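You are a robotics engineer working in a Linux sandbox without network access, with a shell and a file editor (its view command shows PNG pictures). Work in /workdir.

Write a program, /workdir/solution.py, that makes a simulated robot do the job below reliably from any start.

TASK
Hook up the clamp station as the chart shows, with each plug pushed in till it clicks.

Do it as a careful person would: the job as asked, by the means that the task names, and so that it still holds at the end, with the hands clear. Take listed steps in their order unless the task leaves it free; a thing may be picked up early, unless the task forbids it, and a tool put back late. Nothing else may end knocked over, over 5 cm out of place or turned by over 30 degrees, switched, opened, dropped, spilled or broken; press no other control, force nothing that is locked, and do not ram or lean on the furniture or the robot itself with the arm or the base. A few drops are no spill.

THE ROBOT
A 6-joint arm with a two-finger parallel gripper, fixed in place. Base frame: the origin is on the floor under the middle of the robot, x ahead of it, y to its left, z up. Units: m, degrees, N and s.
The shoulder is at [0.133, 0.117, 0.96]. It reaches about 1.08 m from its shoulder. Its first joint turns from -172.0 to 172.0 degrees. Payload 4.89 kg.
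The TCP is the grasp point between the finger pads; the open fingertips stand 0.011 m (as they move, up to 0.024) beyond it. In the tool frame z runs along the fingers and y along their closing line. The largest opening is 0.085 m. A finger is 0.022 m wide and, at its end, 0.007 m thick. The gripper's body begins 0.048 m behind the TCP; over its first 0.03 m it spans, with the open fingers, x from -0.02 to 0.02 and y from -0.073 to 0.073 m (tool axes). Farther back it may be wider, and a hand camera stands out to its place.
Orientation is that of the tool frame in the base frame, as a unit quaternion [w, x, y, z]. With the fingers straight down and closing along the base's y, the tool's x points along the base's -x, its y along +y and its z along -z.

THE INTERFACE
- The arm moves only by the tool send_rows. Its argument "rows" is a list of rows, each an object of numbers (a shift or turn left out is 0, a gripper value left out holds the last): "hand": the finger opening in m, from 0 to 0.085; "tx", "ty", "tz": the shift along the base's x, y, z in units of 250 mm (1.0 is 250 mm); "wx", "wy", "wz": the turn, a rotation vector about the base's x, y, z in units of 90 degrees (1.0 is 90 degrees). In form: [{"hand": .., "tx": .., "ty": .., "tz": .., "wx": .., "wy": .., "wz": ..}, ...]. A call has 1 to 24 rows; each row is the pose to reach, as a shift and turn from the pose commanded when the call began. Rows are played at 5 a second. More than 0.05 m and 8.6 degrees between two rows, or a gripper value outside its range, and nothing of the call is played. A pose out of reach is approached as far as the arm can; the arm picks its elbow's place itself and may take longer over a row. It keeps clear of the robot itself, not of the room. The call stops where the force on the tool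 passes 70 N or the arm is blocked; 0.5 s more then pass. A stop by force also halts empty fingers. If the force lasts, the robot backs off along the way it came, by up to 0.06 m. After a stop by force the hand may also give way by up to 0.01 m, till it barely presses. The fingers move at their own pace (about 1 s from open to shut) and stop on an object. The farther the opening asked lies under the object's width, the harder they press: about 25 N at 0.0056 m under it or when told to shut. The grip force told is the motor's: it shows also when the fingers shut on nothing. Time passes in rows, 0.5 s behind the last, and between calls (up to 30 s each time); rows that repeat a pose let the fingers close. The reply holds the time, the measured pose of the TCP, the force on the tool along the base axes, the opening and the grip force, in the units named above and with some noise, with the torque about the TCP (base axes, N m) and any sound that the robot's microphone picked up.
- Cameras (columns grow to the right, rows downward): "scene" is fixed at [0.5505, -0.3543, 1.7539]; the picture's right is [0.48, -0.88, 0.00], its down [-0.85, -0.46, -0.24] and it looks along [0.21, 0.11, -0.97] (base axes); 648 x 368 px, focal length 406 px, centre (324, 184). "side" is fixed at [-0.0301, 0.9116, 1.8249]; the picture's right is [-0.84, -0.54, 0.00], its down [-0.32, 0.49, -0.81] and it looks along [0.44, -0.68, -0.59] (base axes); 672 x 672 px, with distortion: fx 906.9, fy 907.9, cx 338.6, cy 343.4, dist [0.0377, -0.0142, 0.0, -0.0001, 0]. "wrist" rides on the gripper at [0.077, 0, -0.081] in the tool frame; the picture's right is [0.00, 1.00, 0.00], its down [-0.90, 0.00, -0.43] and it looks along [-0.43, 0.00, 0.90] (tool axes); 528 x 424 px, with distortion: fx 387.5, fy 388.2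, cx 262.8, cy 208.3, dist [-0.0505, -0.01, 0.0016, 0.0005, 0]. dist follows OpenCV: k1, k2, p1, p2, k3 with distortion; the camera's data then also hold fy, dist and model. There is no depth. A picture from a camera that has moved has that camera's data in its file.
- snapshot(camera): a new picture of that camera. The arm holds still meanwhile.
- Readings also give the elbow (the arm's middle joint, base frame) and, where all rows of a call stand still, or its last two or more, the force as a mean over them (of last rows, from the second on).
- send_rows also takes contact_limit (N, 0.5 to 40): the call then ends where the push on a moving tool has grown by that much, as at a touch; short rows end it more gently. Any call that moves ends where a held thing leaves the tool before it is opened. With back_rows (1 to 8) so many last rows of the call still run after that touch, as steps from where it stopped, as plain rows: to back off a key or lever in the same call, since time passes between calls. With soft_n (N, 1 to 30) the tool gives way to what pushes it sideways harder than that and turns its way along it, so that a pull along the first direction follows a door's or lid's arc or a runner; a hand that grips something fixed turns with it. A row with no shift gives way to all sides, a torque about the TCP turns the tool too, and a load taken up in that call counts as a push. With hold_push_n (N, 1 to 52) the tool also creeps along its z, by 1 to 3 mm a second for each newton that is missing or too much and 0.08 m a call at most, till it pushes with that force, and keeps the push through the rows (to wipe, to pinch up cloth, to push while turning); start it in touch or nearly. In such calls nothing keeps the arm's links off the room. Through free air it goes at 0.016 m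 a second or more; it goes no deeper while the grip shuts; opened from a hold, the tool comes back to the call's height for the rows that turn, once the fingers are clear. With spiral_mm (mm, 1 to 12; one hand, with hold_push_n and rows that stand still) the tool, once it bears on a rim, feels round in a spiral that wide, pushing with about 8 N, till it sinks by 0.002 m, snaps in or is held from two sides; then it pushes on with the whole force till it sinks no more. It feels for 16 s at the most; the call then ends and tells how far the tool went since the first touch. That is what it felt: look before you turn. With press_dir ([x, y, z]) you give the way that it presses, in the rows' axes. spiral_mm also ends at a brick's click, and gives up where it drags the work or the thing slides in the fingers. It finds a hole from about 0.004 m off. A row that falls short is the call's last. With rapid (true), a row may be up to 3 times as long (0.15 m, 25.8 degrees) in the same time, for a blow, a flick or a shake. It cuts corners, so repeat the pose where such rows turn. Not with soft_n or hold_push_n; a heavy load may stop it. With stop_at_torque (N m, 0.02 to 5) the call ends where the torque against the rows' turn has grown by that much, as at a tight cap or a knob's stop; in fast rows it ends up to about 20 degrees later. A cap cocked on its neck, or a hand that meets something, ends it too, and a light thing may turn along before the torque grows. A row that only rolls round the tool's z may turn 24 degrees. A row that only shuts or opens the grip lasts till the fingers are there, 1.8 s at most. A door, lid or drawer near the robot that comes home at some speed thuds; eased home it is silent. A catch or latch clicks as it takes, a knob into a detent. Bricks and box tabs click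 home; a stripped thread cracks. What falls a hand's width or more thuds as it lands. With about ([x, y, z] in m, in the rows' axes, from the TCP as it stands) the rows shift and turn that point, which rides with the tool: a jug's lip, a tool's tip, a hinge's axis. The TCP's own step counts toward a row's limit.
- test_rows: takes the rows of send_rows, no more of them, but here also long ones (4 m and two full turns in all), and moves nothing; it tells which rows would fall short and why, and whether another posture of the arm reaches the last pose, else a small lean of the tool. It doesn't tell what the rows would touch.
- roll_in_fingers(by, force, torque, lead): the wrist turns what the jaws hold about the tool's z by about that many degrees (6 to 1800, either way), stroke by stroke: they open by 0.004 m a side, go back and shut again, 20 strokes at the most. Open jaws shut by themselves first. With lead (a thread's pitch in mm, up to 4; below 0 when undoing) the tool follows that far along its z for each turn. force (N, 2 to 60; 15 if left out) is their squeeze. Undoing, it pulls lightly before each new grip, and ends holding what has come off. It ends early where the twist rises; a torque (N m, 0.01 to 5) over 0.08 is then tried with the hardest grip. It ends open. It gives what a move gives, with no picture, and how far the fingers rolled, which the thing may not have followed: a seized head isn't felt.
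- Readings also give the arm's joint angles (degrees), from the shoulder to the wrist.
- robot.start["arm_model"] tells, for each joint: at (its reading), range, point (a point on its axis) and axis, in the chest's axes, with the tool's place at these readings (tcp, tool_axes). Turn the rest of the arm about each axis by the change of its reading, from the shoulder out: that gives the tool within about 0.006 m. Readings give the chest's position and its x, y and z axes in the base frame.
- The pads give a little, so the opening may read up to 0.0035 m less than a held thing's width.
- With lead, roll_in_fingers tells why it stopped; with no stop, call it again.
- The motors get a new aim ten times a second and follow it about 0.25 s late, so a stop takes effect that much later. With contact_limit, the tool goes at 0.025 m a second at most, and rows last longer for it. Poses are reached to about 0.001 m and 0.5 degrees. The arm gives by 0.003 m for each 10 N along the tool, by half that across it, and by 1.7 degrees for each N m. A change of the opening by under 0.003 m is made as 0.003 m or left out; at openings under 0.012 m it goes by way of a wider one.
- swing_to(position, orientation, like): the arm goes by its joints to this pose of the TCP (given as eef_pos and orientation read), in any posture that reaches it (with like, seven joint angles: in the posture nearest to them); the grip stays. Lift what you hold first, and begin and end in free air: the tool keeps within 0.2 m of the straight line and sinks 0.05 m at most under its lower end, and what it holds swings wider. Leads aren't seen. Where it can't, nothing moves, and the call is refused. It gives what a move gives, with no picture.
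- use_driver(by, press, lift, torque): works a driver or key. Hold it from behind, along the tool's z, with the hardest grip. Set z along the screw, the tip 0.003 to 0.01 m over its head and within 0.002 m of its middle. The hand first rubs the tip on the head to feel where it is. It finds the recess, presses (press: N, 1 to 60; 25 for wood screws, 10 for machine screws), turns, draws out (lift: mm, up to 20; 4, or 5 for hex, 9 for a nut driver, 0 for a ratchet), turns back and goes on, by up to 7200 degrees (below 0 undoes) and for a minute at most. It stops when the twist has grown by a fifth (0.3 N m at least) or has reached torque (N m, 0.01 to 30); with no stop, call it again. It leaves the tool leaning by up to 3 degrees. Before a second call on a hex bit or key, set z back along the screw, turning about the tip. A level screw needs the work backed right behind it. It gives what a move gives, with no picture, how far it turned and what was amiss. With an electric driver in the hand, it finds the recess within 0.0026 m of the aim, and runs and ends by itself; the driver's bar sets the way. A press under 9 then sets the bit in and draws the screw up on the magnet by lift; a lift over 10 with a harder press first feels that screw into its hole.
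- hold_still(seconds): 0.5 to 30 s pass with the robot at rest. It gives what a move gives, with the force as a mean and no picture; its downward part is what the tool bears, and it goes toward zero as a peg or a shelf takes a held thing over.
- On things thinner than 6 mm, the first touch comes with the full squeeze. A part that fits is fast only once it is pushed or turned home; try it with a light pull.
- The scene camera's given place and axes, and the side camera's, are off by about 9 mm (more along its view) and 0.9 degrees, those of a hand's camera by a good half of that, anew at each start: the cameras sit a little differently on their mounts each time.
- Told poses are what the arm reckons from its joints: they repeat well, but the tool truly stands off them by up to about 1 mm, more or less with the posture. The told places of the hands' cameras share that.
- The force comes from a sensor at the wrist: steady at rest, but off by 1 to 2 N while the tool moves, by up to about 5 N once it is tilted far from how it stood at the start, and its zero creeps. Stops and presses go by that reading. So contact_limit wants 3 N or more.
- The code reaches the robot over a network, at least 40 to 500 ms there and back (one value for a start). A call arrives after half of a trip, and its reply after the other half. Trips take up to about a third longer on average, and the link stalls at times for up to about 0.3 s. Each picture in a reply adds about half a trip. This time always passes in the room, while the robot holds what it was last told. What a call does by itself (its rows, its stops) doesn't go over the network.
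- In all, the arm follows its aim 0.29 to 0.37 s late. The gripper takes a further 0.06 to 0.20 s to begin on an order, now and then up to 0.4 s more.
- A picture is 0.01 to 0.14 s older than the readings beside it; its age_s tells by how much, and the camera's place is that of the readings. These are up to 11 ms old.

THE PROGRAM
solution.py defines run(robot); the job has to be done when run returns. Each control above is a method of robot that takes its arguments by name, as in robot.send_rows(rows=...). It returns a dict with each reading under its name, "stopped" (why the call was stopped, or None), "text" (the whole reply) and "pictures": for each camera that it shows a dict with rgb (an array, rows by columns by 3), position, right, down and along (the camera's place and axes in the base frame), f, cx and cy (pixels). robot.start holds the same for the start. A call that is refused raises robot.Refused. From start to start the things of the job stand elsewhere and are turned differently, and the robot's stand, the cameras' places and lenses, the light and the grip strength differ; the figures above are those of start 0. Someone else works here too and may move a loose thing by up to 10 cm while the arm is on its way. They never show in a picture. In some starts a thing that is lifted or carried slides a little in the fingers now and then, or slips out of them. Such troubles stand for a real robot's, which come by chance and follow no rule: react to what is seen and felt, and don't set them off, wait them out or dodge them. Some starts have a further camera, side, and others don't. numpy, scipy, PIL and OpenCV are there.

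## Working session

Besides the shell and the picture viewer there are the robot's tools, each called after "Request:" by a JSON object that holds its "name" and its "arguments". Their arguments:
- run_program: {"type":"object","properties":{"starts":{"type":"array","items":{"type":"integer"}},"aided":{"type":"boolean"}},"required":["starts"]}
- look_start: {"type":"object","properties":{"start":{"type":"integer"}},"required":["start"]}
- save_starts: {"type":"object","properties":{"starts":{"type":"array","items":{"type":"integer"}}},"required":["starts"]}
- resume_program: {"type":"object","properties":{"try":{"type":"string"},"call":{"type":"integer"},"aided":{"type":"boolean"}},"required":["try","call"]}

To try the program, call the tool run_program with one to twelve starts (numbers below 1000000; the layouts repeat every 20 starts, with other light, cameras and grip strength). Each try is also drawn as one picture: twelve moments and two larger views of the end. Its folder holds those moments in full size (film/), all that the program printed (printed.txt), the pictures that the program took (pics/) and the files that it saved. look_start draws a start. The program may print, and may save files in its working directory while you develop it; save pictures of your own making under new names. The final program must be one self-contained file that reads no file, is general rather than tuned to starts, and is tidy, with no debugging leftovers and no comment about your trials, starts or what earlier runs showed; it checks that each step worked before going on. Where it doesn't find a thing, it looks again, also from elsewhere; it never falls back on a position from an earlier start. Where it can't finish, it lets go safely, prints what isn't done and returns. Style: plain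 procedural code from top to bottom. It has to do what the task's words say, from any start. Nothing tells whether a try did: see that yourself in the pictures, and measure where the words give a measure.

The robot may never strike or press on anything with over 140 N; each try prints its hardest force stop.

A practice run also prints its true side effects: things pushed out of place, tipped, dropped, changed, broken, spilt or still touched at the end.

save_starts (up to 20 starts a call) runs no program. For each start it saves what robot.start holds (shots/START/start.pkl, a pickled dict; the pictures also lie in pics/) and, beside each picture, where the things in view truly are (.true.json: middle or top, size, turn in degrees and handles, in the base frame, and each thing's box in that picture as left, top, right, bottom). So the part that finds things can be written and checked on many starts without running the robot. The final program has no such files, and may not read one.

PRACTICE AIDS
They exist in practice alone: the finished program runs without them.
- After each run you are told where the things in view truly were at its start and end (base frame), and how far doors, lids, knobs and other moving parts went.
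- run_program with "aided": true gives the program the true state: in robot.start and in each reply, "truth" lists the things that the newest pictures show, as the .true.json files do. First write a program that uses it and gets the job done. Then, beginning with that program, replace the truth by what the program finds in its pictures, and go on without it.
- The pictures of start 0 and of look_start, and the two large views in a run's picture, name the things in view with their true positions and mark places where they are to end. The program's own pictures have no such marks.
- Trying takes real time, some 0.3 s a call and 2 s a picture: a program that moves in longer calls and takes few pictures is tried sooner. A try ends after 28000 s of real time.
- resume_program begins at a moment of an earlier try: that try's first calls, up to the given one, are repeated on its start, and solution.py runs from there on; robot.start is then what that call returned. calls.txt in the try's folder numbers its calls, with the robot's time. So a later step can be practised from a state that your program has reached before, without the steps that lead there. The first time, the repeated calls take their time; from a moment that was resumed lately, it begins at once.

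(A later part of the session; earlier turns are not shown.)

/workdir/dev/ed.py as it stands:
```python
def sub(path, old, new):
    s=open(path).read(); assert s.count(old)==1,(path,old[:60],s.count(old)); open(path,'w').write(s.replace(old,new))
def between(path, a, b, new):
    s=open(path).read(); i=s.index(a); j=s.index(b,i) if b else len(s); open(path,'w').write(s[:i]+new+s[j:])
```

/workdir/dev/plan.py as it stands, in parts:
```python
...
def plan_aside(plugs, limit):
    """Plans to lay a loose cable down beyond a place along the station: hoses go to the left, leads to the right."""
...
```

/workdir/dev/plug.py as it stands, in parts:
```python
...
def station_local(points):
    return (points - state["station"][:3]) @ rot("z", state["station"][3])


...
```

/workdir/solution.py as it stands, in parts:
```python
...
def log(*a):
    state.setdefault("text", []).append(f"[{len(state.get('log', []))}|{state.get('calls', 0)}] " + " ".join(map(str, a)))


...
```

```bash
cd /workdir; cat dev/plug.py
```

```text
def ramp(x, low, high):
    return np.clip((x - low) / (high - low), 0, 1)


def colour_maps(view):
    if "maps" not in view:
        r, g, b = cv2.split(cv2.GaussianBlur(view["rgb"], (0, 0), 0.7) + 5)
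        x, y = np.log(r / g), np.log(b / g)
        view["maps"] = {
            "blue": ramp(y - x, 0.25, 0.55) * ramp(y, 0.05, 0.2),
            "red": ramp(x, 0.48, 0.78),
            "yellow": ramp(-y, 0.8, 1.08) * ramp(-abs(x - 0.18), -0.3, -0.2),
            "green": ramp(-x, 0.1, 0.45) * ramp(-y, 0.1, 0.3),
            "grey": ramp(y - x, -0.42, -0.2) * ramp(x - y, -0.35, -0.2) * ramp(-abs(y), -0.3, -0.18) * ramp(g, 45, 68),
            "dark": ramp(-np.maximum(np.maximum(r, g), b), -78, -52)}
        maps, (rows, columns) = view["maps"], np.indices(g.shape)
        maps["seen"] = ((rows < 240 + view["gap"] * 400) | (abs(columns - 263) < view["gap"] * 1600 - 32)).astype(np.float32)
        for colour in COLOURS:
            cover = np.max([maps[c] for c in COLOURS if c not in (colour, "grey")], axis=0)
            maps["open " + colour] = maps["seen"] * (1 - cv2.dilate(cover, np.ones((3, 3))) * (1 - maps[colour]))
    return view["maps"]


def on_plug(view, centre, axis, local):
    centre, axis = centre[..., None, :], axis[..., None, :]
    side = unit(np.cross(axis, camera(view)[0] - centre))
    facing = np.cross(side, axis)
    return project(view, centre + (local[:, :1] * axis + local[:, 1:2] * side + local[:, 2:] * facing) / 1000)


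def patch_points(along, across, radius):
    return [(s, t, np.sqrt(max(radius ** 2 - t ** 2, 0))) for s in along for t in across]


def plug_score(views, colour, centre, axis):
    tests = [(patch_points((-9.5, -3, 3, 9.5), (-6.5, 0, 6.5), 8.5), colour, 1, 3),
             (patch_points((-8, 0, 8), (-11, 11), 0), colour, 0, 1.5),
             (patch_points((15, 19), (-5, 0, 5), 8), colour, 0, 0.3 if colour == "grey" else 1),
             (patch_points((-19.5, -17, -14.5), (-2, 2), 4.5), "dark", 1, 2.5),
             (patch_points((-20, -17), (-8.5, 8.5), 0), "dark", 0, 0.5),
             (patch_points((-25, -29), (0,), 2.5), colour, 1, 1)]
    total, weight = 0, 0
    for view in views:
        maps = colour_maps(view)
        for local, name, wanted, share in tests:
            pixels = on_plug(view, centre, axis, np.array(local))
            seen = sample(maps["open " + colour], pixels)
            total += share * (seen * (1 - abs(sample(maps[name], pixels) - wanted)) + 0.1 * (1 - seen)).mean(axis=-1)
            weight += share * (seen + 0.2 * (1 - seen)).mean(axis=-1)
    return total / weight


def direction(yaw, pitch):
    yaw, pitch = np.radians(yaw), np.radians(pitch)
    return np.stack([np.cos(yaw) * np.cos(pitch), np.sin(yaw) * np.cos(pitch), np.sin(pitch) + 0 * yaw], axis=-1)


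def climb(score, start, spread, rounds=6):
    random = np.random.default_rng(0)
    best, spread = np.array(start, float), np.array(spread, float)
    for _ in range(rounds):
        trials = best + spread * random.standard_normal((150, len(best)))
        elite = trials[np.argsort(-score(trials))[:12]]
        best, spread = elite.mean(axis=0), 0.35 * spread + 0.65 * elite.std(axis=0)
    return best


def outline(colour, from_behind):
    """Edge points of boot and sleeve (mm): place, outward normal, and the colour inside."""
    edges = [((s, k * 8.5, 0), (0, k, 0), colour) for s in (-9, -5, -1, 3, 7, 10) for k in (-1, 1)]
    edges += [((s, k * (5.3 + (s + 11.5) * 0.19), 0), (0, k, 0), "dark") for s in (-20, -18, -16) for k in (-1, 1)]
    edges += [(p, (1, 0, 0), colour) for p in patch_points((11.5,), (-6, -4, -2, 0, 2, 4, 6), 8.4)]
    edges += [(p, (-1, 0, 0), "dark") for p in patch_points((-21.5,), (-1, 0, 1), 2.7 if from_behind else 3.4)]
    edges += [(p, (-1, 0, 0), colour) for p in patch_points((-11.5,), (-3, -1.5, 0, 1.5, 3), 5.3 if from_behind else 7.8)]
    return np.array([e[0] for e in edges]), np.array([e[1] for e in edges]), np.array([e[2] for e in edges])


def fit_edges(views, colour, pose, slack):
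    """Refines a pose (x, y, z, yaw, pitch) on the edges; also gives the share of the edges that agree."""
    start, offsets = np.array(pose, float), np.arange(-5, 5.01, 0.25)
    for reach in (4.0, 2.0, 1.5):
        found = []
        for view in views:
            centre, axis, maps = pose[:3], direction(*pose[3:]), colour_maps(view)
            local, outward, inside = outline(colour, axis @ (camera(view)[0] - centre) < 0)
            pixels = on_plug(view, centre, axis, local)
            normal = unit(on_plug(view, centre, axis, local + outward) - pixels)
            lines = pixels[:, None] + normal[:, None] * offsets[:, None]
            rgb = sample(view["rgb"], lines)
            step = np.linalg.norm(rgb[:, 4:] - rgb[:, :-4], axis=-1)
            inner = lines - 2.5 * normal[:, None]
            right = np.where(inside[:, None] == "dark", sample(maps["dark"], inner), sample(maps[colour], inner))
            peak = np.argmax(step * (0.1 + right[:, 2:-2]) * np.exp(-(offsets[2:-2] / reach) ** 2 / 2), axis=1)
            near = abs(np.arange(step.shape[1]) - peak[:, None]) <= 6
            weights = near * np.maximum(step - 0.6 * step[np.arange(len(peak)), peak, None], 0) + 1e-9
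            place = pixels + normal * (weights @ offsets[2:-2] / weights.sum(axis=1))[:, None]
            trust = ramp(step[np.arange(len(peak)), peak], 2, 8) * ramp(right[np.arange(len(peak)), peak + 2], 0, 0.5)
            found.append((view, local, normal, place, trust * sample(maps["open " + colour], pixels[None])[0]))

        def residuals(x):
            return np.concatenate([((on_plug(view, x[:3], direction(*x[3:]), local) - place) * normal).sum(axis=1) * trust
                                   for view, local, normal, place, trust in found] + [(x - start) / slack * 0.5])

        fit = least_squares(residuals, pose, loss="cauchy", f_scale=0.5, x_scale=[0.001] * 3 + [1, 1], max_nfev=12)
        pose = fit.x
    trust = np.concatenate([f[4] for f in found])
    state["fit"] = (found, fit.fun)  # DEV
    return pose, np.mean((abs(fit.fun[:-5]) < 0.8) * trust)


def grid(middle, half, heights, pitch):
    x, y = (np.arange(-h, h, pitch) for h in half)
    return np.stack(np.meshgrid(middle[0] + x, middle[1] + y, heights, indexing="ij"), axis=-1)


def find_plugs(views, colours, points):
    pixels = [project(view, points.reshape(len(points), -1, 3)) for view in views]
    flat, low = points.reshape(-1, 3), points[..., 2].min()
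    rise = points[..., 2].max() > low
    turns = np.array([(yaw, pitch) for yaw in range(-180, 180, 15) for pitch in ((-30, 0, 25) if rise else (0,))], float)
    plugs = []
    for colour in colours:
        thick = seen = 0
        for view, px in zip(views, pixels):
            blur = 0.004 * view["K"][0, 0] / np.linalg.norm(camera(view)[0] - flat.mean(axis=0))
            maps = colour_maps(view)
            thick += sample(cv2.GaussianBlur(maps[colour] * maps["seen"], (0, 0), blur), px)
            seen += sample(cv2.GaussianBlur(maps["open " + colour], (0, 0), blur), px)
        thick = (thick / np.maximum(seen, 0.6 * len(views) + 0.1)).ravel()
        keep = (thick > 0.6) & (station_local(flat)[:, 0] < -0.004)
        spots, thick, mine = flat[keep], thick[keep], []
        for _ in range(10):
            if not len(spots):
                break
            spot = spots[np.argmax(thick)]
            keep = np.linalg.norm((spots - spot) * [1, 1, 0.5], axis=1) > 0.011
            spots, thick = spots[keep], thick[keep]
            axes = np.tile(direction(*turns.T), (3, 1))
            shifts = np.repeat([-0.005, 0, 0.005], len(turns))[:, None] * axes
            scores = plug_score(views, colour, spot + shifts, axes)
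            k = np.argmax(scores)
            if scores[k] < 0.6:
                continue
            pose = climb(lambda x: plug_score(views, colour, x[:, :3], direction(x[:, 3], x[:, 4])) - np.maximum(low - x[:, 2], 0) * 20,
                         [*(spot + shifts[k]), *turns[k % len(turns)]], [0.002, 0.002, 0.003 * rise, 8, 12 * rise])
            score = plug_score(views, colour, pose[None, :3], direction(*pose[3:])[None])[0]
            if score > 0.72:
                mine.append({"colour": colour, "pose": pose, "score": score})
        plugs += distinct(mine)[:3]
    return plugs


def distinct(plugs):
    """Keeps the best of each group of finds that would overlap."""
    kept, cores = [], np.full((1, 3), 9.0)
    for plug in sorted(plugs, key=lambda p: -p["score"]):
        core = plug["pose"][:3] + np.outer([-0.012, -0.004, 0.004, 0.012], direction(*plug["pose"][3:]))
        if np.linalg.norm(core[:, None] - cores, axis=2).min() > 0.011:
            kept.append(plug)
            cores = np.vstack([cores, core])
    return kept


def station_local(points):
    return (points - state["station"][:3]) @ rot("z", state["station"][3])


def bench():
    return state["station"][2] - 0.052


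def ridge(view, R, centre, axis):
    """Colour changes along the top line of a held plug, for any number of poses."""
    corners = np.array([(-27, 2.7), (-21.5, 2.7), (-21.4, 3.4), (-11.5, 5.3), (-11.4, 8.5), (11.5, 8.5), (17, 8)])
    place = np.interp(np.arange(91), [0, 10, 12, 32, 44, 82, 90], np.arange(7))
    along, up = (np.interp(place, np.arange(7), column) / 1000 for column in corners.T)
    top = np.cross(axis, R[:, 1])
    line = centre[:, None] + along[:, None] * axis[:, None] + up[:, None] * top[:, None]
    image = np.log(cv2.GaussianBlur(view["rgb"], (0, 0), 1.2) + 12)
    profile = sum(sample(image, project(view, line + R[:, 1] * side)) for side in (-0.001, 0, 0.001)) / 3
    change = np.tanh((profile[:, 2:] - profile[:, :-2]) / 0.15)
    return unit(change.reshape(len(change), -1) + 1e-9)


def held_ridge(view, p, R, held, lean, changes):
    """The same for a plug that slid along the fingers and tilted in them by the given amounts."""
    angle = np.radians(lean - changes[:, 1])
    axis = np.column_stack([-np.cos(angle), 0 * angle, np.sin(angle)]) @ R.T
    return ridge(view, R, p + R @ held + np.outer(changes[:, 0], R[:, 2]), axis)
```

```bash
cd /workdir; cat dev/plan.py
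```

```text
def overview(robot, colour, y):
    yaw = state["station"][3]
    R = attitude(yaw, 2)
    move(robot, station_point([-0.25, y, 0.33]) - R @ LENS, R, hand=0.085)
    state["tag"] = f"over {colour}"  # DEV
    points = grid(station_point([-0.14, y, 0]), (0.15, 0.24), [bench() + 0.0085], 0.003)
    return find_plugs([look(robot)], [colour], points)[:2]


def scan(robot, middle):
    yaw, views = state["station"][3], []
    middle = np.array([middle[0], middle[1], bench()])
    order = 1 if state["p"][1] > middle[1] else -1
    state["tag"] = "scan"; state["extra"] = dict(middle=middle, plugged=list(state["plugged"]))  # DEV
    for x, y, z, turn, lean in ((-0.18, 0.14, 0.27, -25, 10), (-0.05, 0.05, 0.32, 0, -17),
                                (-0.05, -0.05, 0.32, 0, -17), (-0.18, -0.14, 0.27, 25, 10))[::order]:
        R = attitude(yaw + turn, lean)
        move(robot, middle + rot("z", yaw) @ [x, y, z] - R @ LENS, R, hand=0.085)
        views.append(look(robot))
    return views


def cable_points(views, middle):
    """Places above the bench that no view contradicts: per colour, those that three views show and those that two do."""
    points = grid(middle - [0.04, 0, 0], (0.12, 0.14), bench() + np.arange(0.0025, 0.1, 0.002), 0.002).reshape(-1, 3)
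    votes = np.zeros((len(points), len(COLOURS)), np.int8)
    for done, view in enumerate(views, 1):
        maps, C = colour_maps(view), camera(view)[0]
        verdicts = np.dstack([np.where(maps["open " + c] < 0.5, 0, np.where(maps[c] > 0.5, 1, -9)) for c in COLOURS])
        floor = cv2.morphologyEx(np.maximum(maps["grey"], maps["dark"]), cv2.MORPH_OPEN, np.ones((35, 35))) > 0.3
        verdicts[cv2.dilate(floor.astype(np.uint8), np.ones((13, 13))) > 0, COLOURS.index("grey")] = 0
        verdicts = np.pad(verdicts.astype(np.int8), ((1, 1), (1, 1), (0, 0)))
        u, v = np.clip(np.rint(project(view, points)).astype(int) + 1, 0, np.array(verdicts.shape[1::-1]) - 1).T
        behind = station_local(C + (points - C) * ((bench() - C[2]) / (points[:, 2:] - C[2])))
        votes += np.minimum(verdicts[v, u], behind[:, :1] < 0.002)
        alive = votes.max(axis=1) >= max(done + 2 - len(views), 0)
        points, votes = points[alive], votes[alive]
    return [{c: dense(points[votes[:, i] >= least]) for i, c in enumerate(COLOURS)} for least in (3, 2)]


def dense(points):
    return points[cKDTree(points).query_ball_point(points, 0.0061, return_length=True) >= 8]


def plug_hull(pose):
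    along = np.arange(-0.0215, 0.036, 0.003)
    radius = np.interp(along, [-0.0215, -0.0125, -0.0115, 0.0225, 0.0235], [0.0034, 0.0053, 0.0085, 0.0085, 0.0035])
    angles = np.linspace(0, 2 * np.pi, 12, endpoint=False)
    local = np.stack(np.broadcast_arrays(along[:, None], np.outer(radius, np.cos(angles)), np.outer(radius, np.sin(angles))), -1)
    return pose[:3] + local.reshape(-1, 3) @ (rot("z", pose[3]) @ rot("y", -pose[4])).T


def seated_pose(name):
    return np.array([*station_point([-0.0225, SOCKETS[name], 0]), state["station"][3], 0])


def obstacles(loose):
    """Adds the station and the plugged ends to loose points; a fourth column tells how stiff each point is."""
    y, z = np.meshgrid(np.arange(-0.23, 0.39, 0.004), np.arange(-0.052, 0.045, 0.004))
    rigid = [station_point(np.stack([0 * y + 0.008, y, z], axis=-1).reshape(-1, 3))]
    boots = [np.full(3, 9.0)]
    for name in state["plugged"]:
        rigid.append(plug_hull(seated_pose(name)))
        boots.append(station_point([-0.044, SOCKETS[name], 0]))
        stub = [(x, SOCKETS[name] + side, 0) for x in np.arange(-0.06, -0.044, 0.002) for side in (-0.003, 0.003)]
        loose = np.vstack([loose, station_point(stub)])
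    rigid = np.vstack(rigid)
    stiffness = 0.25 + 0.75 * ramp(-np.linalg.norm(loose[:, None] - boots, axis=2).min(axis=1), -0.05, 0)
    return np.vstack([np.column_stack([loose, stiffness]), np.column_stack([rigid, np.full(len(rigid), 3)])])


def unexplained(points, views, pose, radius, rear, nose):
    """Drops the points that lie in line with the rod at this pose in every view."""
    axis, apart = direction(*pose[3:]), np.zeros(len(points), bool)
    for view in views:
        sight = unit(points - camera(view)[0])
        offset = points - pose[:3]
        offset -= sight * (offset * sight).sum(axis=1, keepdims=True)
        slanted = axis - sight * (sight @ axis)[:, None]
        along = np.clip((offset * slanted).sum(axis=1) / (slanted ** 2).sum(axis=1), -rear, nose)
        apart |= np.linalg.norm(offset - slanted * along[:, None], axis=1) > radius
    return points[apart]


def grasp_pose(pose, lean, ahead=0.0):
    R = attitude(pose[3], lean + pose[4])
    tilt = np.radians(abs(lean + pose[4]))
    past = (min(pose[2] - bench() - 0.0015, 0.009) - 0.011 * np.sin(tilt)) / np.cos(tilt)
    return pose[:3] + direction(*pose[3:]) * ahead - R[:, 2] * (0.024 - past), R


def overlap(depths):
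    return 1000 * np.sort(np.append(np.maximum(depths, 0), np.zeros(4)))[-4:].mean()


def clash(things, tcp, R, gap):
    """How far (mm, weighted) fingers, linkage and camera cut into things on their way in along the tool's axis."""
    u, v, w = ((things[:, :3] - tcp) @ R).T
    back = 0.024 - w
    thick = np.interp(back, [0.036, 0.04, 0.1, 0.11], [0.011, 0.02, 0.02, 0.04])
    wide = gap / 2 + np.interp(back, [0, 0.018, 0.035, 0.048, 0.07, 0.1], [0.007, 0.009, 0.017, 0.031, 0.036, 0.05])
    tips = np.minimum.reduce([0.012 - abs(u), gap / 2 + 0.008 - abs(v), back + 0.001])
    body = np.minimum.reduce([thick + 0.001 - abs(u), wide + 0.001 - abs(v), back + 0.001])
    lens = np.minimum.reduce([0.025 - abs(u - LENS[0]), 0.025 - abs(v), LENS[2] + 0.012 - w])
    return 2 * overlap(tips) + overlap(np.maximum(body, lens) * things[:, 3])


def around(things, place, reach):
    return things[np.linalg.norm(things[:, :3] - place[:3], axis=1) < reach]


def hooks(points, pose, R):
    """How far (mm) things lie over the nose of a plug that is lifted along the tool's axis."""
    frame = np.column_stack([direction(*pose[3:]), R[:, 1], -R[:, 2]])
    along, side, above = np.linalg.solve(frame, (points - pose[:3]).T)
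    return overlap(np.minimum.reduce([along, 0.037 - along, 0.009 - abs(side), above]))


def awkward(tcp, R):
    """A cost for poses beyond the arm's reach or the wrist's range, or with the camera over the station."""
    stretch = np.linalg.norm((tcp - R[:, 2] * 0.242)[:2] - [0.06, 0]) - 0.905
    return 1500 * max(stretch, 0) + 1000 * max(station_local(tcp + R @ LENS)[0] + 0.02, 0) + 100 * (abs(wrist_turn(tcp, R)) > 162)


def plan_grasp(pose, things, quick=False):
    things, best = around(things, pose, 0.15), None
    for lean in (15, 30) if quick else (15, 10, 22, 30):
        for ahead in (0,) if quick else (0, -0.004, 0.004):
            centre, R = grasp_pose(pose, lean, ahead)
            base = 0.12 * abs(lean - 15) + max(abs(lean + pose[4] - 10) - 24, 0) + 400 * abs(ahead)
            base += awkward(centre, R) + hooks(things[things[:, 3] < 3, :3], pose, R)
            for gap, aside in ((0.028, 0),) if quick else ((0.034, 0), (0.028, 0), (0.024, 0), (0.028, 0.002), (0.028, -0.002)):
                tcp = centre + R[:, 1] * aside
                cost = base + 100 * (0.034 - gap + abs(aside)) + clash(things, tcp, R, gap)
                if best is None or cost < best["cost"]:
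                    best = {"cost": cost, "pose": pose, "lean": lean, "ahead": ahead, "gap": gap, "aside": aside}
    return best


def free_gap(name, side):
    """Distance from a socket to the next plugged one on a side."""
    return min([gap for n in state["plugged"] for gap in [(SOCKETS[n] - SOCKETS[name]) * side] if gap > 0], default=1)


def trace(points, start, heading):
    """Follows a cable in steps of 8 mm."""
    path, misses = [start], 0
    while len(path) < 20 and misses < 4:
        ahead = path[-1] + heading * 0.008
        near = points[np.linalg.norm(points - ahead, axis=1) < 0.008] - ahead
        misses = 0 if len(near) > 4 else misses + 1
        if not misses:
            ahead += near.mean(axis=0) - heading * (near.mean(axis=0) @ heading)
        heading = unit(heading + unit(ahead - path[-1]))
        path.append(ahead)
    return np.array(path[:len(path) - misses])


def away_from(points, path, distance):
    return points[np.linalg.norm(points[:, None] - path, axis=2).min(axis=1) > distance]


def lying_on(views, colour, path, cables):
    """The loose cables that hide a stretch of this one from above."""
    line = np.vstack([np.linspace(a, b, 8, endpoint=False) for a, b in zip(path, path[1:])] + [path[-1:]])
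    steep = sorted(views, key=lambda view: view["R"][2, 2])[:2]
    found = []
    for other in COLOURS:
        if other != colour and len(free_sockets(other)) == 2 and len(cables[other]):
            hidden = cKDTree(cables[other]).query_ball_point(line, 0.01, return_length=True) >= 20
            counts = []
            for view in steep:
                maps, pixels = colour_maps(view), project(view, line)[None]
                counts.append(np.sum(hidden & (sample(maps[other], pixels) > 0.5) & (sample(maps[colour], pixels) < 0.3)))
            if min(counts) >= 2 and sum(counts) >= 6:
                found.append(other)
    return found


def study(views, colour, middle):
    """Gives the loose plugs of a colour round a place, each with what lies in the way of taking it."""
    points = grid(middle, (0.08, 0.1), bench() + np.arange(0.0085, 0.08, 0.004), 0.004)
    plugs = find_plugs(views, COLOURS, points)
    for plug in plugs:
        plug["pose"], edges = fit_edges(views, plug["colour"], plug["pose"], np.array([0.003] * 3 + [10, 10]))
        plug["score"] += edges / 4
    plugs = distinct([p for p in plugs if p["score"] > 0.85])
    cables, faint = cable_points(views, middle)
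    for plug in plugs:
        cables = {c: unexplained(cables[c], views, plug["pose"], 0.0115, 0.012, 0.027) for c in COLOURS}
    mine = [p for p in plugs if p["colour"] == colour and socket_at(p["pose"]) not in state["plugged"]]
    for plug in mine:
        axis = direction(*plug["pose"][3:])
        plug["own"] = unexplained(cables[colour], views, plug["pose"], 0.009, 0.04, 0)
        plug["path"] = trace(faint[colour], plug["pose"][:3] - axis * 0.022, -axis)
        plug["under"] = lying_on(views, colour, plug["path"], cables)
        plug["others"] = np.vstack([cables[c] for c in COLOURS if c != colour]
                                   + [plug_hull(p["pose"]) for p in plugs if p is not plug])
        plug["loops"] = np.vstack([cables[c] for c in COLOURS if not free_sockets(c)] + [np.zeros((0, 3))])
    state["study"] = dict(views=views, cables=cables, plugs=plugs, middle=middle)  # DEV
    return mine[:len(free_sockets(colour))]


def socket_at(pose):
    return next((n for n in SOCKETS if np.linalg.norm((station_local(pose[:3]) - [-0.027, SOCKETS[n], 0]) * [0.7, 1, 1]) < 0.008), None)


def locate(robot, colour):
    """Finds the loose plugs of a cable, first where one is expected and then all along the bench."""
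    plugs, spotted = [], []
    if colour in state["expected"]:
        place = state["expected"].pop(colour)
        plugs = study(scan(robot, place), colour, place)
    for y in sorted((-0.2, 0.07, 0.34), key=lambda y: abs(y - np.mean([SOCKETS[n] for n in CHART[colour]]))):
        if plugs or len(spotted) >= len(free_sockets(colour)):
            break
        spotted += [p for p in overview(robot, colour, y)
                    if all(np.linalg.norm(p["pose"][:3] - q["pose"][:3]) > 0.02 for q in spotted)]
    places = [p["pose"][:3] for p in sorted(spotted, key=lambda p: -p["score"])]
    if len(places) > 1 and np.linalg.norm(places[0] - places[1]) < 0.13:
        places.insert(0, (places[0] + places[1]) / 2)
    for place in places:
        plugs = plugs or study(scan(robot, place), colour, place)
    return plugs


def free_sockets(colour):
    return [n for n in CHART[colour] if n not in state["plugged"]]


def rate_grasp(plug):
    """The best grasp of a plug; places where the hand has not got down before cost more."""
    grasp = plan_grasp(plug["pose"], obstacles(np.vstack([plug["own"], plug["others"]])))
    grasp["cost"] += 12 * sum(np.linalg.norm(plug["pose"][:3] - place) < 0.008 for place in state["missed"])
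    return dict(grasp, plug=plug, colour=plug["colour"])


def plan_connection(plugs):
    """Picks the plug and the socket so that a first end leaves the second one room to be taken.

    Gives the best job as things lie, and the one that would be best if its plug lay free.
    """
    jobs = []
    for plug in plugs:
        pose, free, grasp = plug["pose"], free_sockets(plug["colour"]), rate_grasp(plug)
        log("  plug", plug["colour"], loc(pose), f"sc {plug['score']:.2f} cost {grasp['cost']:.1f} path {len(plug['path'])}", plug["under"] or "")  # DEV
        if socket_at(pose) in free:
            job = dict(grasp, socket=socket_at(pose), side=0, total=0)
            return job, job
        other = next((p["pose"][:3] for p in plugs if p is not plug), plug["path"][-1])
        side = np.sign((other - pose[:3]) @ direction(pose[3] + 90, 0)) * (len(free) == 2)
        for name, partner in zip(free, free[::-1]):
            gap, flipped = free_gap(name, side), side * (SOCKETS[partner] - SOCKETS[name]) < 0
            extra = 60 * ramp(-gap, -0.115, -0.07) + 2 * (gap < 0.15) + 3 * flipped
            extra += 10 * abs(station_local(pose[:3])[1] - SOCKETS[name])
            jobs.append(dict(grasp, socket=name, side=side, total=grasp["cost"] + extra, extra=extra))
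    return min(jobs, key=lambda job: job["total"]), min(jobs, key=lambda job: job["extra"] + 0.1 * job["cost"])


def plan_aside(plugs, limit):
    """Plans to lay a loose cable down beyond a place along the station: hoses go to the left, leads to the right."""
    way = outward(plugs[0]["colour"])
    jobs = []
    for plug in plugs:
        grasp, here = rate_grasp(plug), station_local(plug["pose"][:3])[1]
        leading = all(way * station_local(p["pose"][:3])[1] <= way * here for p in plugs)
        still = obstacles(away_from(plug["others"], np.array([p["pose"][:3] for p in plugs]), 0.037))
        for beyond in (0, 0.015, 0.03):
            y = np.clip(way * (max(way * limit + 0.075 * leading, way * here + 0.03) + beyond), -0.29, 0.5)
            places = [station_point([-0.07, y - way * back, -0.0435]) for back in (0, 0.06 if leading else -0.06)]
            crowding = sum(plan_grasp(np.array([*p, state["station"][3], 0]), still, quick=True)["cost"] for p in places)
            jobs.append(dict(grasp, y=y, side=-way if leading else way,
                             total=grasp["cost"] + 0.2 * crowding + 100 * beyond + 10 * (not leading)))
    return min(jobs, key=lambda job: job["total"])


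def outward(colour):
    return 1 if CHART[colour][0] in HOSE_SOCKETS else -1


def pinches(path, own, others):
    """Rates the places along a cable where the fingertips could pinch it."""
    for i in range(2, min(len(path) - 1, 15)):
        tangent = path[i - 1] - path[i + 1]
        yaw = (np.degrees(np.arctan2(tangent[1], tangent[0])) + 90) % 180 - 90
        things = around(obstacles(np.vstack([others, away_from(own, path[max(i - 3, 0):i + 4], 0.012)])), path[i], 0.15)
        for lean in (4, 15):
            tcp, R = grasp_pose(np.array([*(path[i] - 0.002 * UP), yaw, 0]), lean)
            cost = clash(things, tcp, R, 0.016) + awkward(tcp, R) + 0.4 * i + 0.1 * lean
            cost += 12 * sum(np.linalg.norm(path[i] - place) < 0.012 for place in state["missed"])
            yield {"cost": cost, "place": path[i], "tcp": tcp, "R": R, "yaw": yaw, "rest": CABLE - 0.008 * i, "lift": 0.004}


def plan_drag(plug):
    """Finds where to pinch a plug's cable and where to pull it so that the plug comes to lie free."""
    pose, path = plug["pose"], plug["path"]
    still = obstacles(np.vstack([plug["others"], away_from(plug["own"], path, 0.011)]))
    here, anchors = station_local(pose[:3]), [SOCKETS[n] for n in CHART[plug["colour"]] if n in state["plugged"]]
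    belly = station_local(path[-8:]).mean(axis=0)[1]
    loops = np.column_stack([plug["loops"], np.ones(len(plug["loops"]))])
    goals, plans = [], []
    for x in set(np.clip(here[0] - np.array([0, 0.03, 0.06]), -0.14, -0.045)):
        for y in here[1] + np.arange(-0.12, 0.121, 0.01):
            goal = np.array([*station_point([x, y, -0.0435]), state["station"][3], 0])
            settled = np.array([*station_point([-0.04 if anchors else x, y, -0.0435]), *goal[3:]])
            cost = plan_grasp(settled, still, quick=True)["cost"] + 20 * np.linalg.norm(goal[:3] - pose[:3])
            for offset in [(y - anchor) * np.sign(belly - anchor) for anchor in anchors]:
                cost += 200 * max(offset - 0.095, 0.07 - offset, 0)
            goals.append((cost + 200 * max(0.03 - np.linalg.norm(goal[:3] - pose[:3]), 0), goal))
    for pinch in pinches(path, plug["own"], np.vstack([plug["others"], plug_hull(pose)])):
        tcp, near = pinch["tcp"], around(still, pinch["tcp"], 0.22)
        for cost, goal in sorted(goals, key=lambda g: g[0])[:16]:
            turn = np.clip(wrap(goal[3] - pose[3]), -60, 60)
            end = goal[:3] + rot("z", turn) @ (tcp - pose[:3])
            end[2] = tcp[2] + pinch["lift"]
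            sweep = [(tcp + (end - tcp) * s, rot("z", turn * s) @ pinch["R"]) for s in np.arange(1, 10) / 9]
            cost += max(clash(near, *at, 0.008) for at in sweep[2::3]) + awkward(*sweep[-1])
            cost += 60 * np.linalg.norm(end - tcp) * np.mean([clash(loops, *at, 0.008) for at in sweep])
            for anchor in anchors:
                cost += 500 * max(np.linalg.norm(end - station_point([-0.044, anchor, -0.02])) - 0.8 * pinch["rest"], 0)
            plans.append(dict(pinch, cost=pinch["cost"] + cost, end=end, turn=turn, goal=goal[:3]))
    return min(plans, key=lambda plan: plan["cost"], default=None)


def plan_fetch(robot, colour):
    """For a plug that is nowhere to be seen: swings the cable's rearmost part in from the bench's edge."""
    sockets = [SOCKETS[n] for n in CHART[colour] if n in state["plugged"]] or [SOCKETS[n] for n in CHART[colour]]
    anchor = np.mean(sockets)
    for y in (anchor, anchor - 0.16, anchor + 0.16):
        middle = station_point([-0.19, y, -0.052])
        cables = cable_points(scan(robot, middle), middle)[0]
        own = cables[colour]
        low = own[(own[:, 2] < bench() + 0.03) & (station_local(own)[:, 0] > -0.25)]
        if len(low) < 40:
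            continue
        rear = around(low, low[np.argsort(station_local(low)[:, 0])[10]], 0.006).mean(axis=0)
        path = trace(own, rear, unit(around(own[own[:, 0] > rear[0]], rear, 0.025).mean(axis=0) - rear))
        plan = min(pinches(path, own, np.vstack([cables[c] for c in COLOURS if c != colour])), key=lambda p: p["cost"], default=None)
        if plan:
            pivot = station_point([-0.06, anchor, 0])
            arm = station_local(plan["tcp"]) - station_local(pivot)
            turn = -np.sign(arm[1]) * max(60 - abs(np.degrees(np.arctan2(arm[1], -arm[0]))), 15)
            end = pivot + rot("z", turn) @ (plan["tcp"] - pivot) * [0.8, 0.8, 1]
            return dict(plan, end=end + 0.01 * UP, turn=turn * 1.2, lift=0.07, goal=None)
    return None
```

```bash
cd /workdir; cat dev/act.py; cat dev/devtools.py
```

```text
def grip(robot, opening):
    return note(robot.send_rows(rows=[row([0, 0, 0], hand=opening)] * 2))["finger_gap"]


def holding():
    return 0.0135 < state["reply"]["finger_gap"] < 0.019


def arrived(p):
    return np.linalg.norm(state["p"] - p) < 0.003


def withdraw(robot):
    """Draws the hand out from among the cables, trying other ways where it catches on one."""
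    back, across = -state["R"][:, 2], state["R"][:, 1]
    for way in (back, UP, unit(UP + 0.4 * across), unit(UP - 0.4 * across), unit(2 * UP - back), back, UP):
        rise = bench() + 0.13 - state["p"][2]
        if rise < 0.003 or not move(robot, state["p"] + way * rise / way[2], step=0.015, contact_limit=8)["stopped"]:
            break
        log("  CAUGHT", loc(state["p"]), brief())  # DEV
        move(robot, state["p"] - way * 0.008, step=0.004, contact_limit=8)
    move(robot, state["p"] + UP * max(bench() + 0.18 - state["p"][2], 0), step=0.02)


def pick(robot, job):
    pose, colour = job["pose"], job["colour"]
    tcp, R = grasp_pose(pose, job["lean"], job["ahead"])
    hover = tcp - R[:, 2] * 0.08
    move(robot, hover + UP * 0.05, R, hand=job["gap"])
    move(robot, hover, R, contact_limit=10)
    state["tag"] = "hover"  # DEV
    view = look(robot)
    seen, edges = fit_edges([view], colour, pose, np.array([0.003, 0.003, 0.0002, 8, 1]))
    score = plug_score([view], colour, seen[None, :3], direction(*seen[3:])[None])[0]
    log(f"  hover sc {score:.2f} e {edges:.2f} d", ((seen - pose) * [1000, 1000, 1000, 1, 1]).round(1), "err", truth_err(colour, seen))  # DEV
    if score < 0.65:
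        return False
    tcp, R = grasp_pose(seen, job["lean"], job["ahead"])
    target = tcp + R[:, 1] * job["aside"]
    move(robot, target - R[:, 2] * 0.07, R, contact_limit=10)
    move(robot, target, R, step=0.01, contact_limit=10)
    log("  down", ((state["p"] - target) * 1000).round(1), brief())  # DEV
    if not arrived(target):
        state["missed"].append(pose[:3])
        return False
    grip(robot, 0)
    state["tag"] = "gripped"  # DEV
    job["held"] = R.T @ (seen[:3] - tcp)
    job["ridge"] = held_ridge(look(robot), state["p"], state["R"], job["held"], job["lean"], np.zeros((1, 2)))[0]
    log("  grip", brief(), "inhand", inhand_truth(job))  # DEV
    return holding()


def bring(robot, job, place, R, **options):
    """Moves the held plug's sleeve to a place; tells whether it got there."""
    target = place - R @ job["held"]
    if np.linalg.norm(state["p"] - target) < 0.0007 and np.allclose(R, state["R"], atol=0.01):
        return holding()
    reply = move(robot, target, R, step=0.02, contact_limit=12, **options)
    if reply["stopped"] or not arrived(target): log("  bring", ((state["p"] - target) * 1000).round(1), brief())  # DEV
    return holding() and np.linalg.norm(state["p"] - target) < 0.006


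def carry(robot, job, goal, detour):
    """Takes the held plug to a place before the station: over plugged cables, and so that a loose second end trails aside."""
    R, (x, y, z), first = state["R"], goal, job["side"] != 0
    start = station_local(state["p"] + R @ job["held"])
    loosened = np.array([min(start[0], -0.048), start[1], start[2] + 0.004])
    level = max((0.02 if covered(start[1], detour) else -0.02) if first else 0.035, start[2] + 0.005)
    away = -R[:, 2] @ rot("z", state["station"][3])
    upright = attitude(state["station"][3], job["lean"])
    lane = next((start[1] + d for d in (0, 0.015, -0.015, 0.03, -0.03) if not covered(start[1] + d)), None)
    if first and level > 0 and start[0] < -0.1 and start[2] < -0.025 and lane is not None:
        low = loosened + away * (-0.02 - loosened[2]) / away[2]
        path = [(low, R), ([low[0], lane, -0.02], R), ([-0.07, lane, -0.02], upright)]
        level = 0.02 if covered(lane, detour) else -0.02
        path.append(([-0.07, lane, level], upright))
    else:
        path = [(loosened, R), (loosened + away * (level - loosened[2]) / away[2], R)]
    path += [([min(path[-1][0][0], x - 0.01), detour, level], upright), ([x, detour, level], upright),
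             ([x, detour, min(level, z)], upright), (goal, upright)]
    return all(bring(robot, job, station_point(place), turn) for place, turn in path)


def covered(*ys):
    """Tells whether a plugged cable stands over a stretch along the station."""
    spans = [[SOCKETS[n] for n in ends if n in state["plugged"]] for ends in CHART.values()]
    return any(span and min(span) < max(ys) + 0.035 and max(span) > min(ys) - 0.035 for span in spans)


def follow_slide(robot, job):
    """Measures how the plug has slid and tilted in the fingers since it was gripped."""
    changes = np.array([(slide, tilt) for slide in np.arange(-0.003, 0.009, 0.00025) for tilt in range(-16, 17)])
    state["tag"] = "pre"  # DEV
    match = held_ridge(look(robot), state["p"], state["R"], job["held"], job["lean"], changes) @ job["ridge"]
    best = np.argmax(match - (changes[:, 1] / 60) ** 2)
    log(f"  slide {changes[best, 0] * 1000:.1f} tilt {changes[best, 1]} match {match[best]:.2f}", "inhand", inhand_truth(job))  # DEV
    if match[best] > 0.6:
        job["held"] = job["held"] + [0, 0, changes[best, 0]]
        job["lean"] -= changes[best, 1]


def shortfall(job):
    return -0.0225 - station_local(state["p"] + state["R"] @ job["held"])[0]


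def push(robot, job, short, limit):
    """Pushes the held plug straight ahead until it is that short of home or the force has grown by the limit."""
    way = direction(state["station"][3], 0) * (shortfall(job) - short)
    count = int(np.clip(np.linalg.norm(way) / 0.001, 1, 24))
    reply = note(robot.send_rows(rows=[row(way * (i + 1) / count) for i in range(count)], contact_limit=limit))
    log(f"  push{limit} short {shortfall(job) * 1000:.1f} off", ((station_local(state["p"] + state["R"] @ job["held"])[1:] - [SOCKETS[job["socket"]], 0]) * 1000).round(1), brief())  # DEV
    return reply


def insert(robot, job):
    """Enters the pin gently, feeling for the hole if it meets the rim, and pushes it home; tells whether it clicked."""
    pin, replies = PIN[job["colour"]], []
    if shortfall(job) > pin:
        replies.append(push(robot, job, pin - 0.005, 7))
    if shortfall(job) > pin - 0.003:
        axis = direction(state["station"][3], 0).tolist()
        replies.append(note(robot.send_rows(rows=[row([0, 0, 0])] * 10, hold_push_n=22, spiral_mm=4, press_dir=axis)))
        log(f"  SPIRAL short {shortfall(job) * 1000:.1f}", brief())  # DEV
    if not any(r.get("heard") for r in replies) and shortfall(job) < pin - 0.002:
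        replies.append(push(robot, job, -0.009, 26))
    state["tag"] = "pushed"; look(robot)  # DEV
    log("  done inhand", inhand_truth(job), [loc(t) for t in truth_plugs(job["colour"])])  # DEV
    clicked = any(r.get("heard") for r in replies)
    return shortfall(job) < (0.004 if clicked else 0.001 if socket_at(job["pose"]) else -1)


def let_go(robot, job):
    """Opens the fingers, with a plug that is in no socket first lowered to the bench; gives the plug's place."""
    place = state["p"] + state["R"][:, 2] * 0.02
    local = station_local(place)
    if holding() and local[0] < -0.04 and local[2] > -0.038:
        bring(robot, job, station_point([local[0], local[1], -0.042]), state["R"])
    grip(robot, max(min(state["reply"]["finger_gap"], job["gap"]), 0.026))
    withdraw(robot)
    return place


def connect(robot, job):
    """Takes a plug and pushes it into its socket, or pushes home one that already sticks in it."""
    colour, name = job["colour"], job["socket"]
    y, upright = SOCKETS[name], attitude(state["station"][3], job["lean"])
    log(f"{name} <- {colour}", loc(job["pose"]), {k: round(float(job[k]), 3) for k in ("cost", "total", "lean", "ahead", "gap", "side")})  # DEV
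    done = pick(robot, job)
    if done and socket_at(job["pose"]) == name:
        bring(robot, job, station_point([station_local(job["pose"][:3])[0], y, 0]), upright)
        done = insert(robot, job)
    elif done:
        done = carry(robot, job, [-0.05, y, 0], y + job["side"] * 0.03 * (free_gap(name, job["side"]) > 0.15))
        if done:
            follow_slide(robot, job)
            front = station_point([-0.0275 - PIN[colour], y, 0.001])
            done = bring(robot, job, front, attitude(state["station"][3], job["lean"])) and insert(robot, job)
    place = let_go(robot, job)
    if done:
        state["plugged"].append(name)
        place = station_point([-0.04, y + 0.06 * job["side"], 0])
    if not done or job["side"]:
        state["expected"][colour] = place


def lay_aside(robot, job):
    """Moves a loose cable along the bench by one of its plugs."""
    log("ASIDE", job["colour"], loc(job["pose"]), f"to {job['y']:.3f} cost {job['cost']:.1f} total {job['total']:.1f}")  # DEV
    if pick(robot, job):
        carry(robot, job, [-0.07, job["y"], -0.042], job["y"])
    state["expected"][job["colour"]] = let_go(robot, job) + direction(state["station"][3] + 90, 0) * 0.03 * job["side"]


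def drag(robot, colour, plan):
    """Pinches a cable and pulls it so that its plug comes out into the open."""
    tcp, R, turned = plan["tcp"], plan["R"], rot("z", plan["turn"]) @ plan["R"]
    log("DRAG", colour, "->", plan["goal"] is not None and loc(plan["goal"]), "at", loc(plan["place"]), "to", loc(plan["end"]), f"turn {plan['turn']:.0f} cost {plan['cost']:.1f}")  # DEV
    move(robot, tcp - R[:, 2] * 0.08 + UP * 0.05, R, hand=0.016)
    move(robot, tcp - R[:, 2] * 0.08, R, contact_limit=8)
    state["tag"] = "draghover"; look(robot)  # DEV
    move(robot, tcp + R[:, 2] * 0.0015, R, step=0.01, contact_limit=8)
    log("  down", ((state["p"] - tcp) * 1000).round(1), brief())  # DEV
    if arrived(tcp) and 0.002 < grip(robot, 0) < 0.008:
        above = np.array([*plan["end"][:2], tcp[2] + plan["lift"]])
        for place, turn in ((tcp + UP * plan["lift"], R), (above, turned), (plan["end"], turned)):
            start = state["p"]
            if not arrived(place) and move(robot, place, turn, step=0.005, contact_limit=6)["stopped"]:
                log("  pulled STOP", ((state["p"] - plan["end"]) * 1000).round(1), brief())  # DEV
                move(robot, state["p"] + np.clip(start - state["p"], -0.012, 0.012), step=0.004, contact_limit=8)
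                break
        state["tag"] = "dragged"; look(robot)  # DEV
        if plan["goal"] is not None:
            state["expected"][colour] = plan["goal"]
    else:
        log("  no pinch", brief())  # DEV
        state["missed"].append(plan["place"])
    grip(robot, 0.016)
    withdraw(robot)


def uncover(robot, plugs):
    """Moves a loose cable that lies across these plugs' cable off it; tells whether it tried."""
    colour = plugs[0]["colour"]
    for other in sum((plug["under"] for plug in plugs), []):
        way = outward(other)
        extent = station_local(np.vstack([plug["path"] for plug in plugs]))[:, 1]
        upper = locate(robot, other)
        job = plan_aside(upper, way * (max(way * extent) + 0.03)) if upper else None
        if job and job["cost"] < 20:
            lay_aside(robot, job)
            state["expected"][colour] = np.mean([plug["pose"][:3] for plug in plugs], axis=0)
            return True
    return False


def make_room(robot, plugs, wanted):
    """Brings the wanted plug out into the open, by the cable's other plug or by the cable; tells whether it tried."""
    colour = wanted["colour"]
    if len(plugs) == 2:
        way = outward(colour)
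        job = plan_aside(plugs, way * max((way * SOCKETS[name] + 0.05 for name in state["plugged"]), default=-1))
        if job["total"] < 10:
            lay_aside(robot, job)
            return True
    plan = plan_drag(wanted["plug"])
    if plan is None or plan["cost"] > 45:
        return False
    state["expected"][colour] = wanted["pose"][:3]
    drag(robot, colour, plan)
    return True


def hook_up(robot, colour):
    """Connects both ends of a cable, looking anew after each step."""
    uncovered = moved = lost = 0
    for _ in range(12):
        if not free_sockets(colour) or lost > 3:
            return
        plugs = locate(robot, colour)
        if not plugs:
            log("NO JOB", colour)  # DEV
            lost += 1
            plan = plan_fetch(robot, colour)
            if plan:
                drag(robot, colour, plan)
            continue
        job, wanted = plan_connection(plugs)
        if uncovered < 2 and uncover(robot, plugs):
            uncovered += 1
        elif moved < 4 and job["total"] > 15 + 3 * moved and wanted["cost"] > 8 and make_room(robot, plugs, wanted):
            moved += 1
        elif job["cost"] < 45:
            connect(robot, job)
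        else:
            return


def inspect(robot):
    """Looks at every plugged end again and strikes those off the list that are not home."""
    colour_of = {name: colour for colour, ends in CHART.items() for name in ends}
    seen = {}
    for names in (list(SOCKETS)[:4], list(SOCKETS)[4:7], list(SOCKETS)[7:]):
        views = scan(robot, station_point([-0.05, np.mean([SOCKETS[n] for n in names]), 0]))
        for name in (n for n in names if n in state["plugged"]):
            home, colour = seated_pose(name), colour_of[name]
            axes = np.tile(direction(*home[3:]), (15, 1))
            centres = home[:3] - axes * np.arange(15)[:, None] / 1000
            scores = plug_score(views, colour, centres, axes)
            start = np.array([*centres[np.argmax(scores)], *home[3:]])
            pose, edges = fit_edges(views, colour, start, np.array([0.003, 0.002, 0.002, 5, 5]))
            seen[name] = -0.0225 - station_local(pose[:3])[0] if scores.max() + edges / 4 > 0.8 else 0.02
            log(f"  seen {name} short {seen[name] * 1000:.1f} sc {scores.max():.2f} e {edges:.2f}", loc(pose), truth_err(colour, home))  # DEV
    usual = np.clip(np.median([0, *seen.values()]), -0.001, 0.001)
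    for name, short in seen.items():
        if short - usual > 0.0011:
            log("CHECK failed", name)  # DEV
            state["plugged"].remove(name)
            state["expected"][colour_of[name]] = seated_pose(name)[:3]


def run(robot):
    state.clear()
    state.update(plugged=[], expected={}, missed=[])
    note(robot.start)
    try:
        if not survey(robot):
            print("Not done: the station's sockets were not found, nothing is connected.")
            return
        for _ in range(3):
            for colour in CHART:
                hook_up(robot, colour)
            inspect(robot)
            if len(state["plugged"]) == len(SOCKETS):
                print("Done: all ten plugs are home.")
                return
    except robot.Refused as refusal:
        print("The robot refused a call:", refusal)
        grip(robot, 0.026)
        withdraw(robot)
    print("Not done:", ", ".join(f"{colour} plug into {name}" for colour in CHART for name in free_sockets(colour)))


def log(*a):
    state.setdefault("text", []).append(f"[{len(state.get('log', []))}|{state.get('calls', 0)}] " + " ".join(map(str, a)))


def loc(pose):
    return np.append(station_local(pose[:3]) * 1000 + [0, 0, 52], pose[3:]).round().astype(int).tolist()


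def brief():
    r = state["reply"]
    return f"F{r['contact_force']} gap {r['finger_gap']}" + "".join(f" {k[:7]}={str(r[k])[:60]}" for k in ("heard", "the tool went since the first touch", "stopped") if r.get(k))


def truth_plugs(colour, T=None):
    out = []
    for t in (state["log"][-1].get("truth") or []) if T is None else T:
        if t["name"] == colour + " plug":
            yaw, pitch = t["yaw"] + 90, t["tilt"] - 90
            out.append(np.array([*(np.array(t["centre"]) - direction(yaw, pitch) * (0.0075 if colour in ("red", "blue") else 0.0058)), yaw, pitch]))
    return out


def truth_err(colour, pose):
    P = truth_plugs(colour)
    if not P:
        return None
    t = min(P, key=lambda t: np.linalg.norm(t[:3] - pose[:3]))
    return ((pose - t) * [1000, 1000, 1000, 1, 1]).round(1).tolist()


def inhand_truth(job):
    R = state["R"]
    axis = R @ attitude(0, job["lean"]).T[:, 0]
    pose = np.array([*(state["p"] + R @ job["held"]), np.degrees(np.arctan2(axis[1], axis[0])), np.degrees(np.arcsin(axis[2]))])
    state["log"][-1].update(job={k: v for k, v in job.items() if k != "plug"}, nominal=pose)
    return truth_err(job["colour"], pose)


class Counted:
    def __init__(self, robot):
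        self.robot, self.start, self.Refused = robot, robot.start, robot.Refused

    def __getattr__(self, name):
        state["calls"] = state.get("calls", 0) + 1
        return getattr(self.robot, name)


main = run


def run(robot):
    import pickle, time
    t0 = time.process_time()
    try:
        main(Counted(robot))
    finally:
        print("cpu", round(time.process_time() - t0), "pics", len(state["log"]), "time", state["reply"]["time"])
        open("log.txt", "w").write("\n".join(state.get("text", [])) + "\n")
        pickle.dump(dict(log=state["log"], mount=state["mount"], station=state["station"]), open("snaps.pkl", "wb"))
```

```bash
cd /workdir; PYTHONPATH=dev python - <<'EOF'
from ed import *
sub('dev/plan.py','''            jobs.append(dict(grasp, y=y, side=-way if leading else way,
                             total=grasp["cost"] + 0.2 * crowding + 100 * beyond + 10 * (not leading)))
    return min(jobs, key=lambda job: job["total"])''','''            if way * (y - here) > 0.02:
                jobs.append(dict(grasp, y=y, side=-way if leading else way,
                                 total=grasp["cost"] + 0.2 * crowding + 100 * beyond + 10 * (not leading)))
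    return min(jobs, key=lambda job: job["total"], default=None)''')
sub('dev/act.py','''        if job["total"] < 10:''','''        if job and job["total"] < 10:''')
sub('dev/act.py','''        job = plan_aside(upper, way * (max(way * extent) + 0.03)) if upper else None
        if job and job["cost"] < 20:''','''        if not upper or any(colour in plug["under"] for plug in upper):
            log("LINKED" if upper else "no upper", other)  # DEV
            continue
        job = plan_aside(upper, way * (max(way * extent) + 0.03))
        if job and job["cost"] < 20:''')
sub('dev/plan.py','''        if len(low) < 40:
            continue''','''        if len(low) < 40 or np.sum(station_local(low)[:, 0] < -0.21) < 10:
            continue''')
EOF
cat > dev/clean.sh <<'EOF'
cd /workdir; cat dev/base.py dev/plug.py dev/plan.py dev/act.py | grep -v '# DEV$' > solution.py; python -c "import solution"; rm -rf __pycache__
EOF
sh dev/clean.sh; grep -n "log\|tag\|DEV\|truth" solution.py; python -m pyflakes solution.py 2>&1 | head; sh dev/build.sh; cat dev/short.py
```

```text
145:    mask = cv2.morphologyEx(mask, cv2.MORPH_CLOSE, np.ones((5, 5), np.uint8))
146:    mask = cv2.morphologyEx(mask, cv2.MORPH_OPEN, cv2.getStructuringElement(cv2.MORPH_ELLIPSE, (17, 17)))
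180:    patch = np.log(sample(view["rgb"][..., 0].copy(), pixels) + 8)
258:        x, y = np.log(r / g), np.log(b / g)
428:    image = np.log(cv2.GaussianBlur(view["rgb"], (0, 0), 1.2) + 12)
468:        floor = cv2.morphologyEx(np.maximum(maps["grey"], maps["dark"]), cv2.MORPH_OPEN, np.ones((35, 35))) > 0.3
python3.13: No module named pyflakes
import sys,re
for run in sys.argv[1:]:
    out=[]; sp=0
    for l in open(f'/workdir/runs/{run}/log.txt'):
        l=l.rstrip(); pre,rest=l.split('] ',1); pic=pre[1:].split('|')[0]; rest=rest.strip()
        if ' <- ' in l:
            m=re.match(r"(.*) <- (\w+) (\[.*?\]) \{'cost': ([-\d.]+)",rest); p=eval(m[3])
            out.append(f"{pic}:{m[1].split()[-1]}({p[0]},{p[1]},{p[3]}{',z%d'%p[2] if abs(p[2]-8.5)>3 else ''}){'c%.0f'%float(m[4]) if float(m[4])>3 else ''}")
        elif rest.startswith('DRAG'): out.append(f"{pic}:DRAG {rest.split()[1]} "+''.join(re.findall(r'(?:at|to) \[-?\d+, -?\d+',rest)).replace(' ','')+' c'+rest.split()[-1])
        elif rest.startswith('ASIDE'): out.append(f"{pic}:"+rest.replace(', ',','))
        elif rest.startswith('SPIRAL'): out.append('sp' if 'snap' in rest else 'SP!'+rest.split()[2])
        elif rest.startswith('push26') and 'snap' not in rest: out.append('NOSNAP'+rest.split()[2])
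        elif rest.startswith('hover') and float(rest.split()[2])<0.8: out.append('HOVER'+rest.split()[2])
        elif rest.startswith('down') and max(map(abs,map(float,rest[rest.index('[')+1:rest.index(']')].split())))>2.9: out.append('DOWN'+rest[5:rest.index(']')+1].replace(' ',',').replace(',,',','))
        elif rest.startswith('grip') and not 0.0135<float(rest.split('gap ')[1].split()[0])<0.019: out.append('GRIP'+rest.split('gap ')[1].split()[0])
        elif rest.startswith('slide') and (abs(float(rest.split()[1]))>2 or float(rest.split()[5])<0.7): out.append('slide'+'/'.join(rest.split()[1:6:2]))
        elif rest.startswith('bring'): out.append('DROP' if 'left the tool' in rest else 'BRING'+rest[6:rest.index(']')+1].replace(' ',',').replace(',,',',')+('stop' if 'stopped' in rest else ''))
        elif rest.startswith(('NO JOB','CAUGHT','CHECK','no pinch','pulled STOP')): out.append(pic+':'+rest.split(' F[')[0][:30])
    print('==',run,' '.join(out))
```

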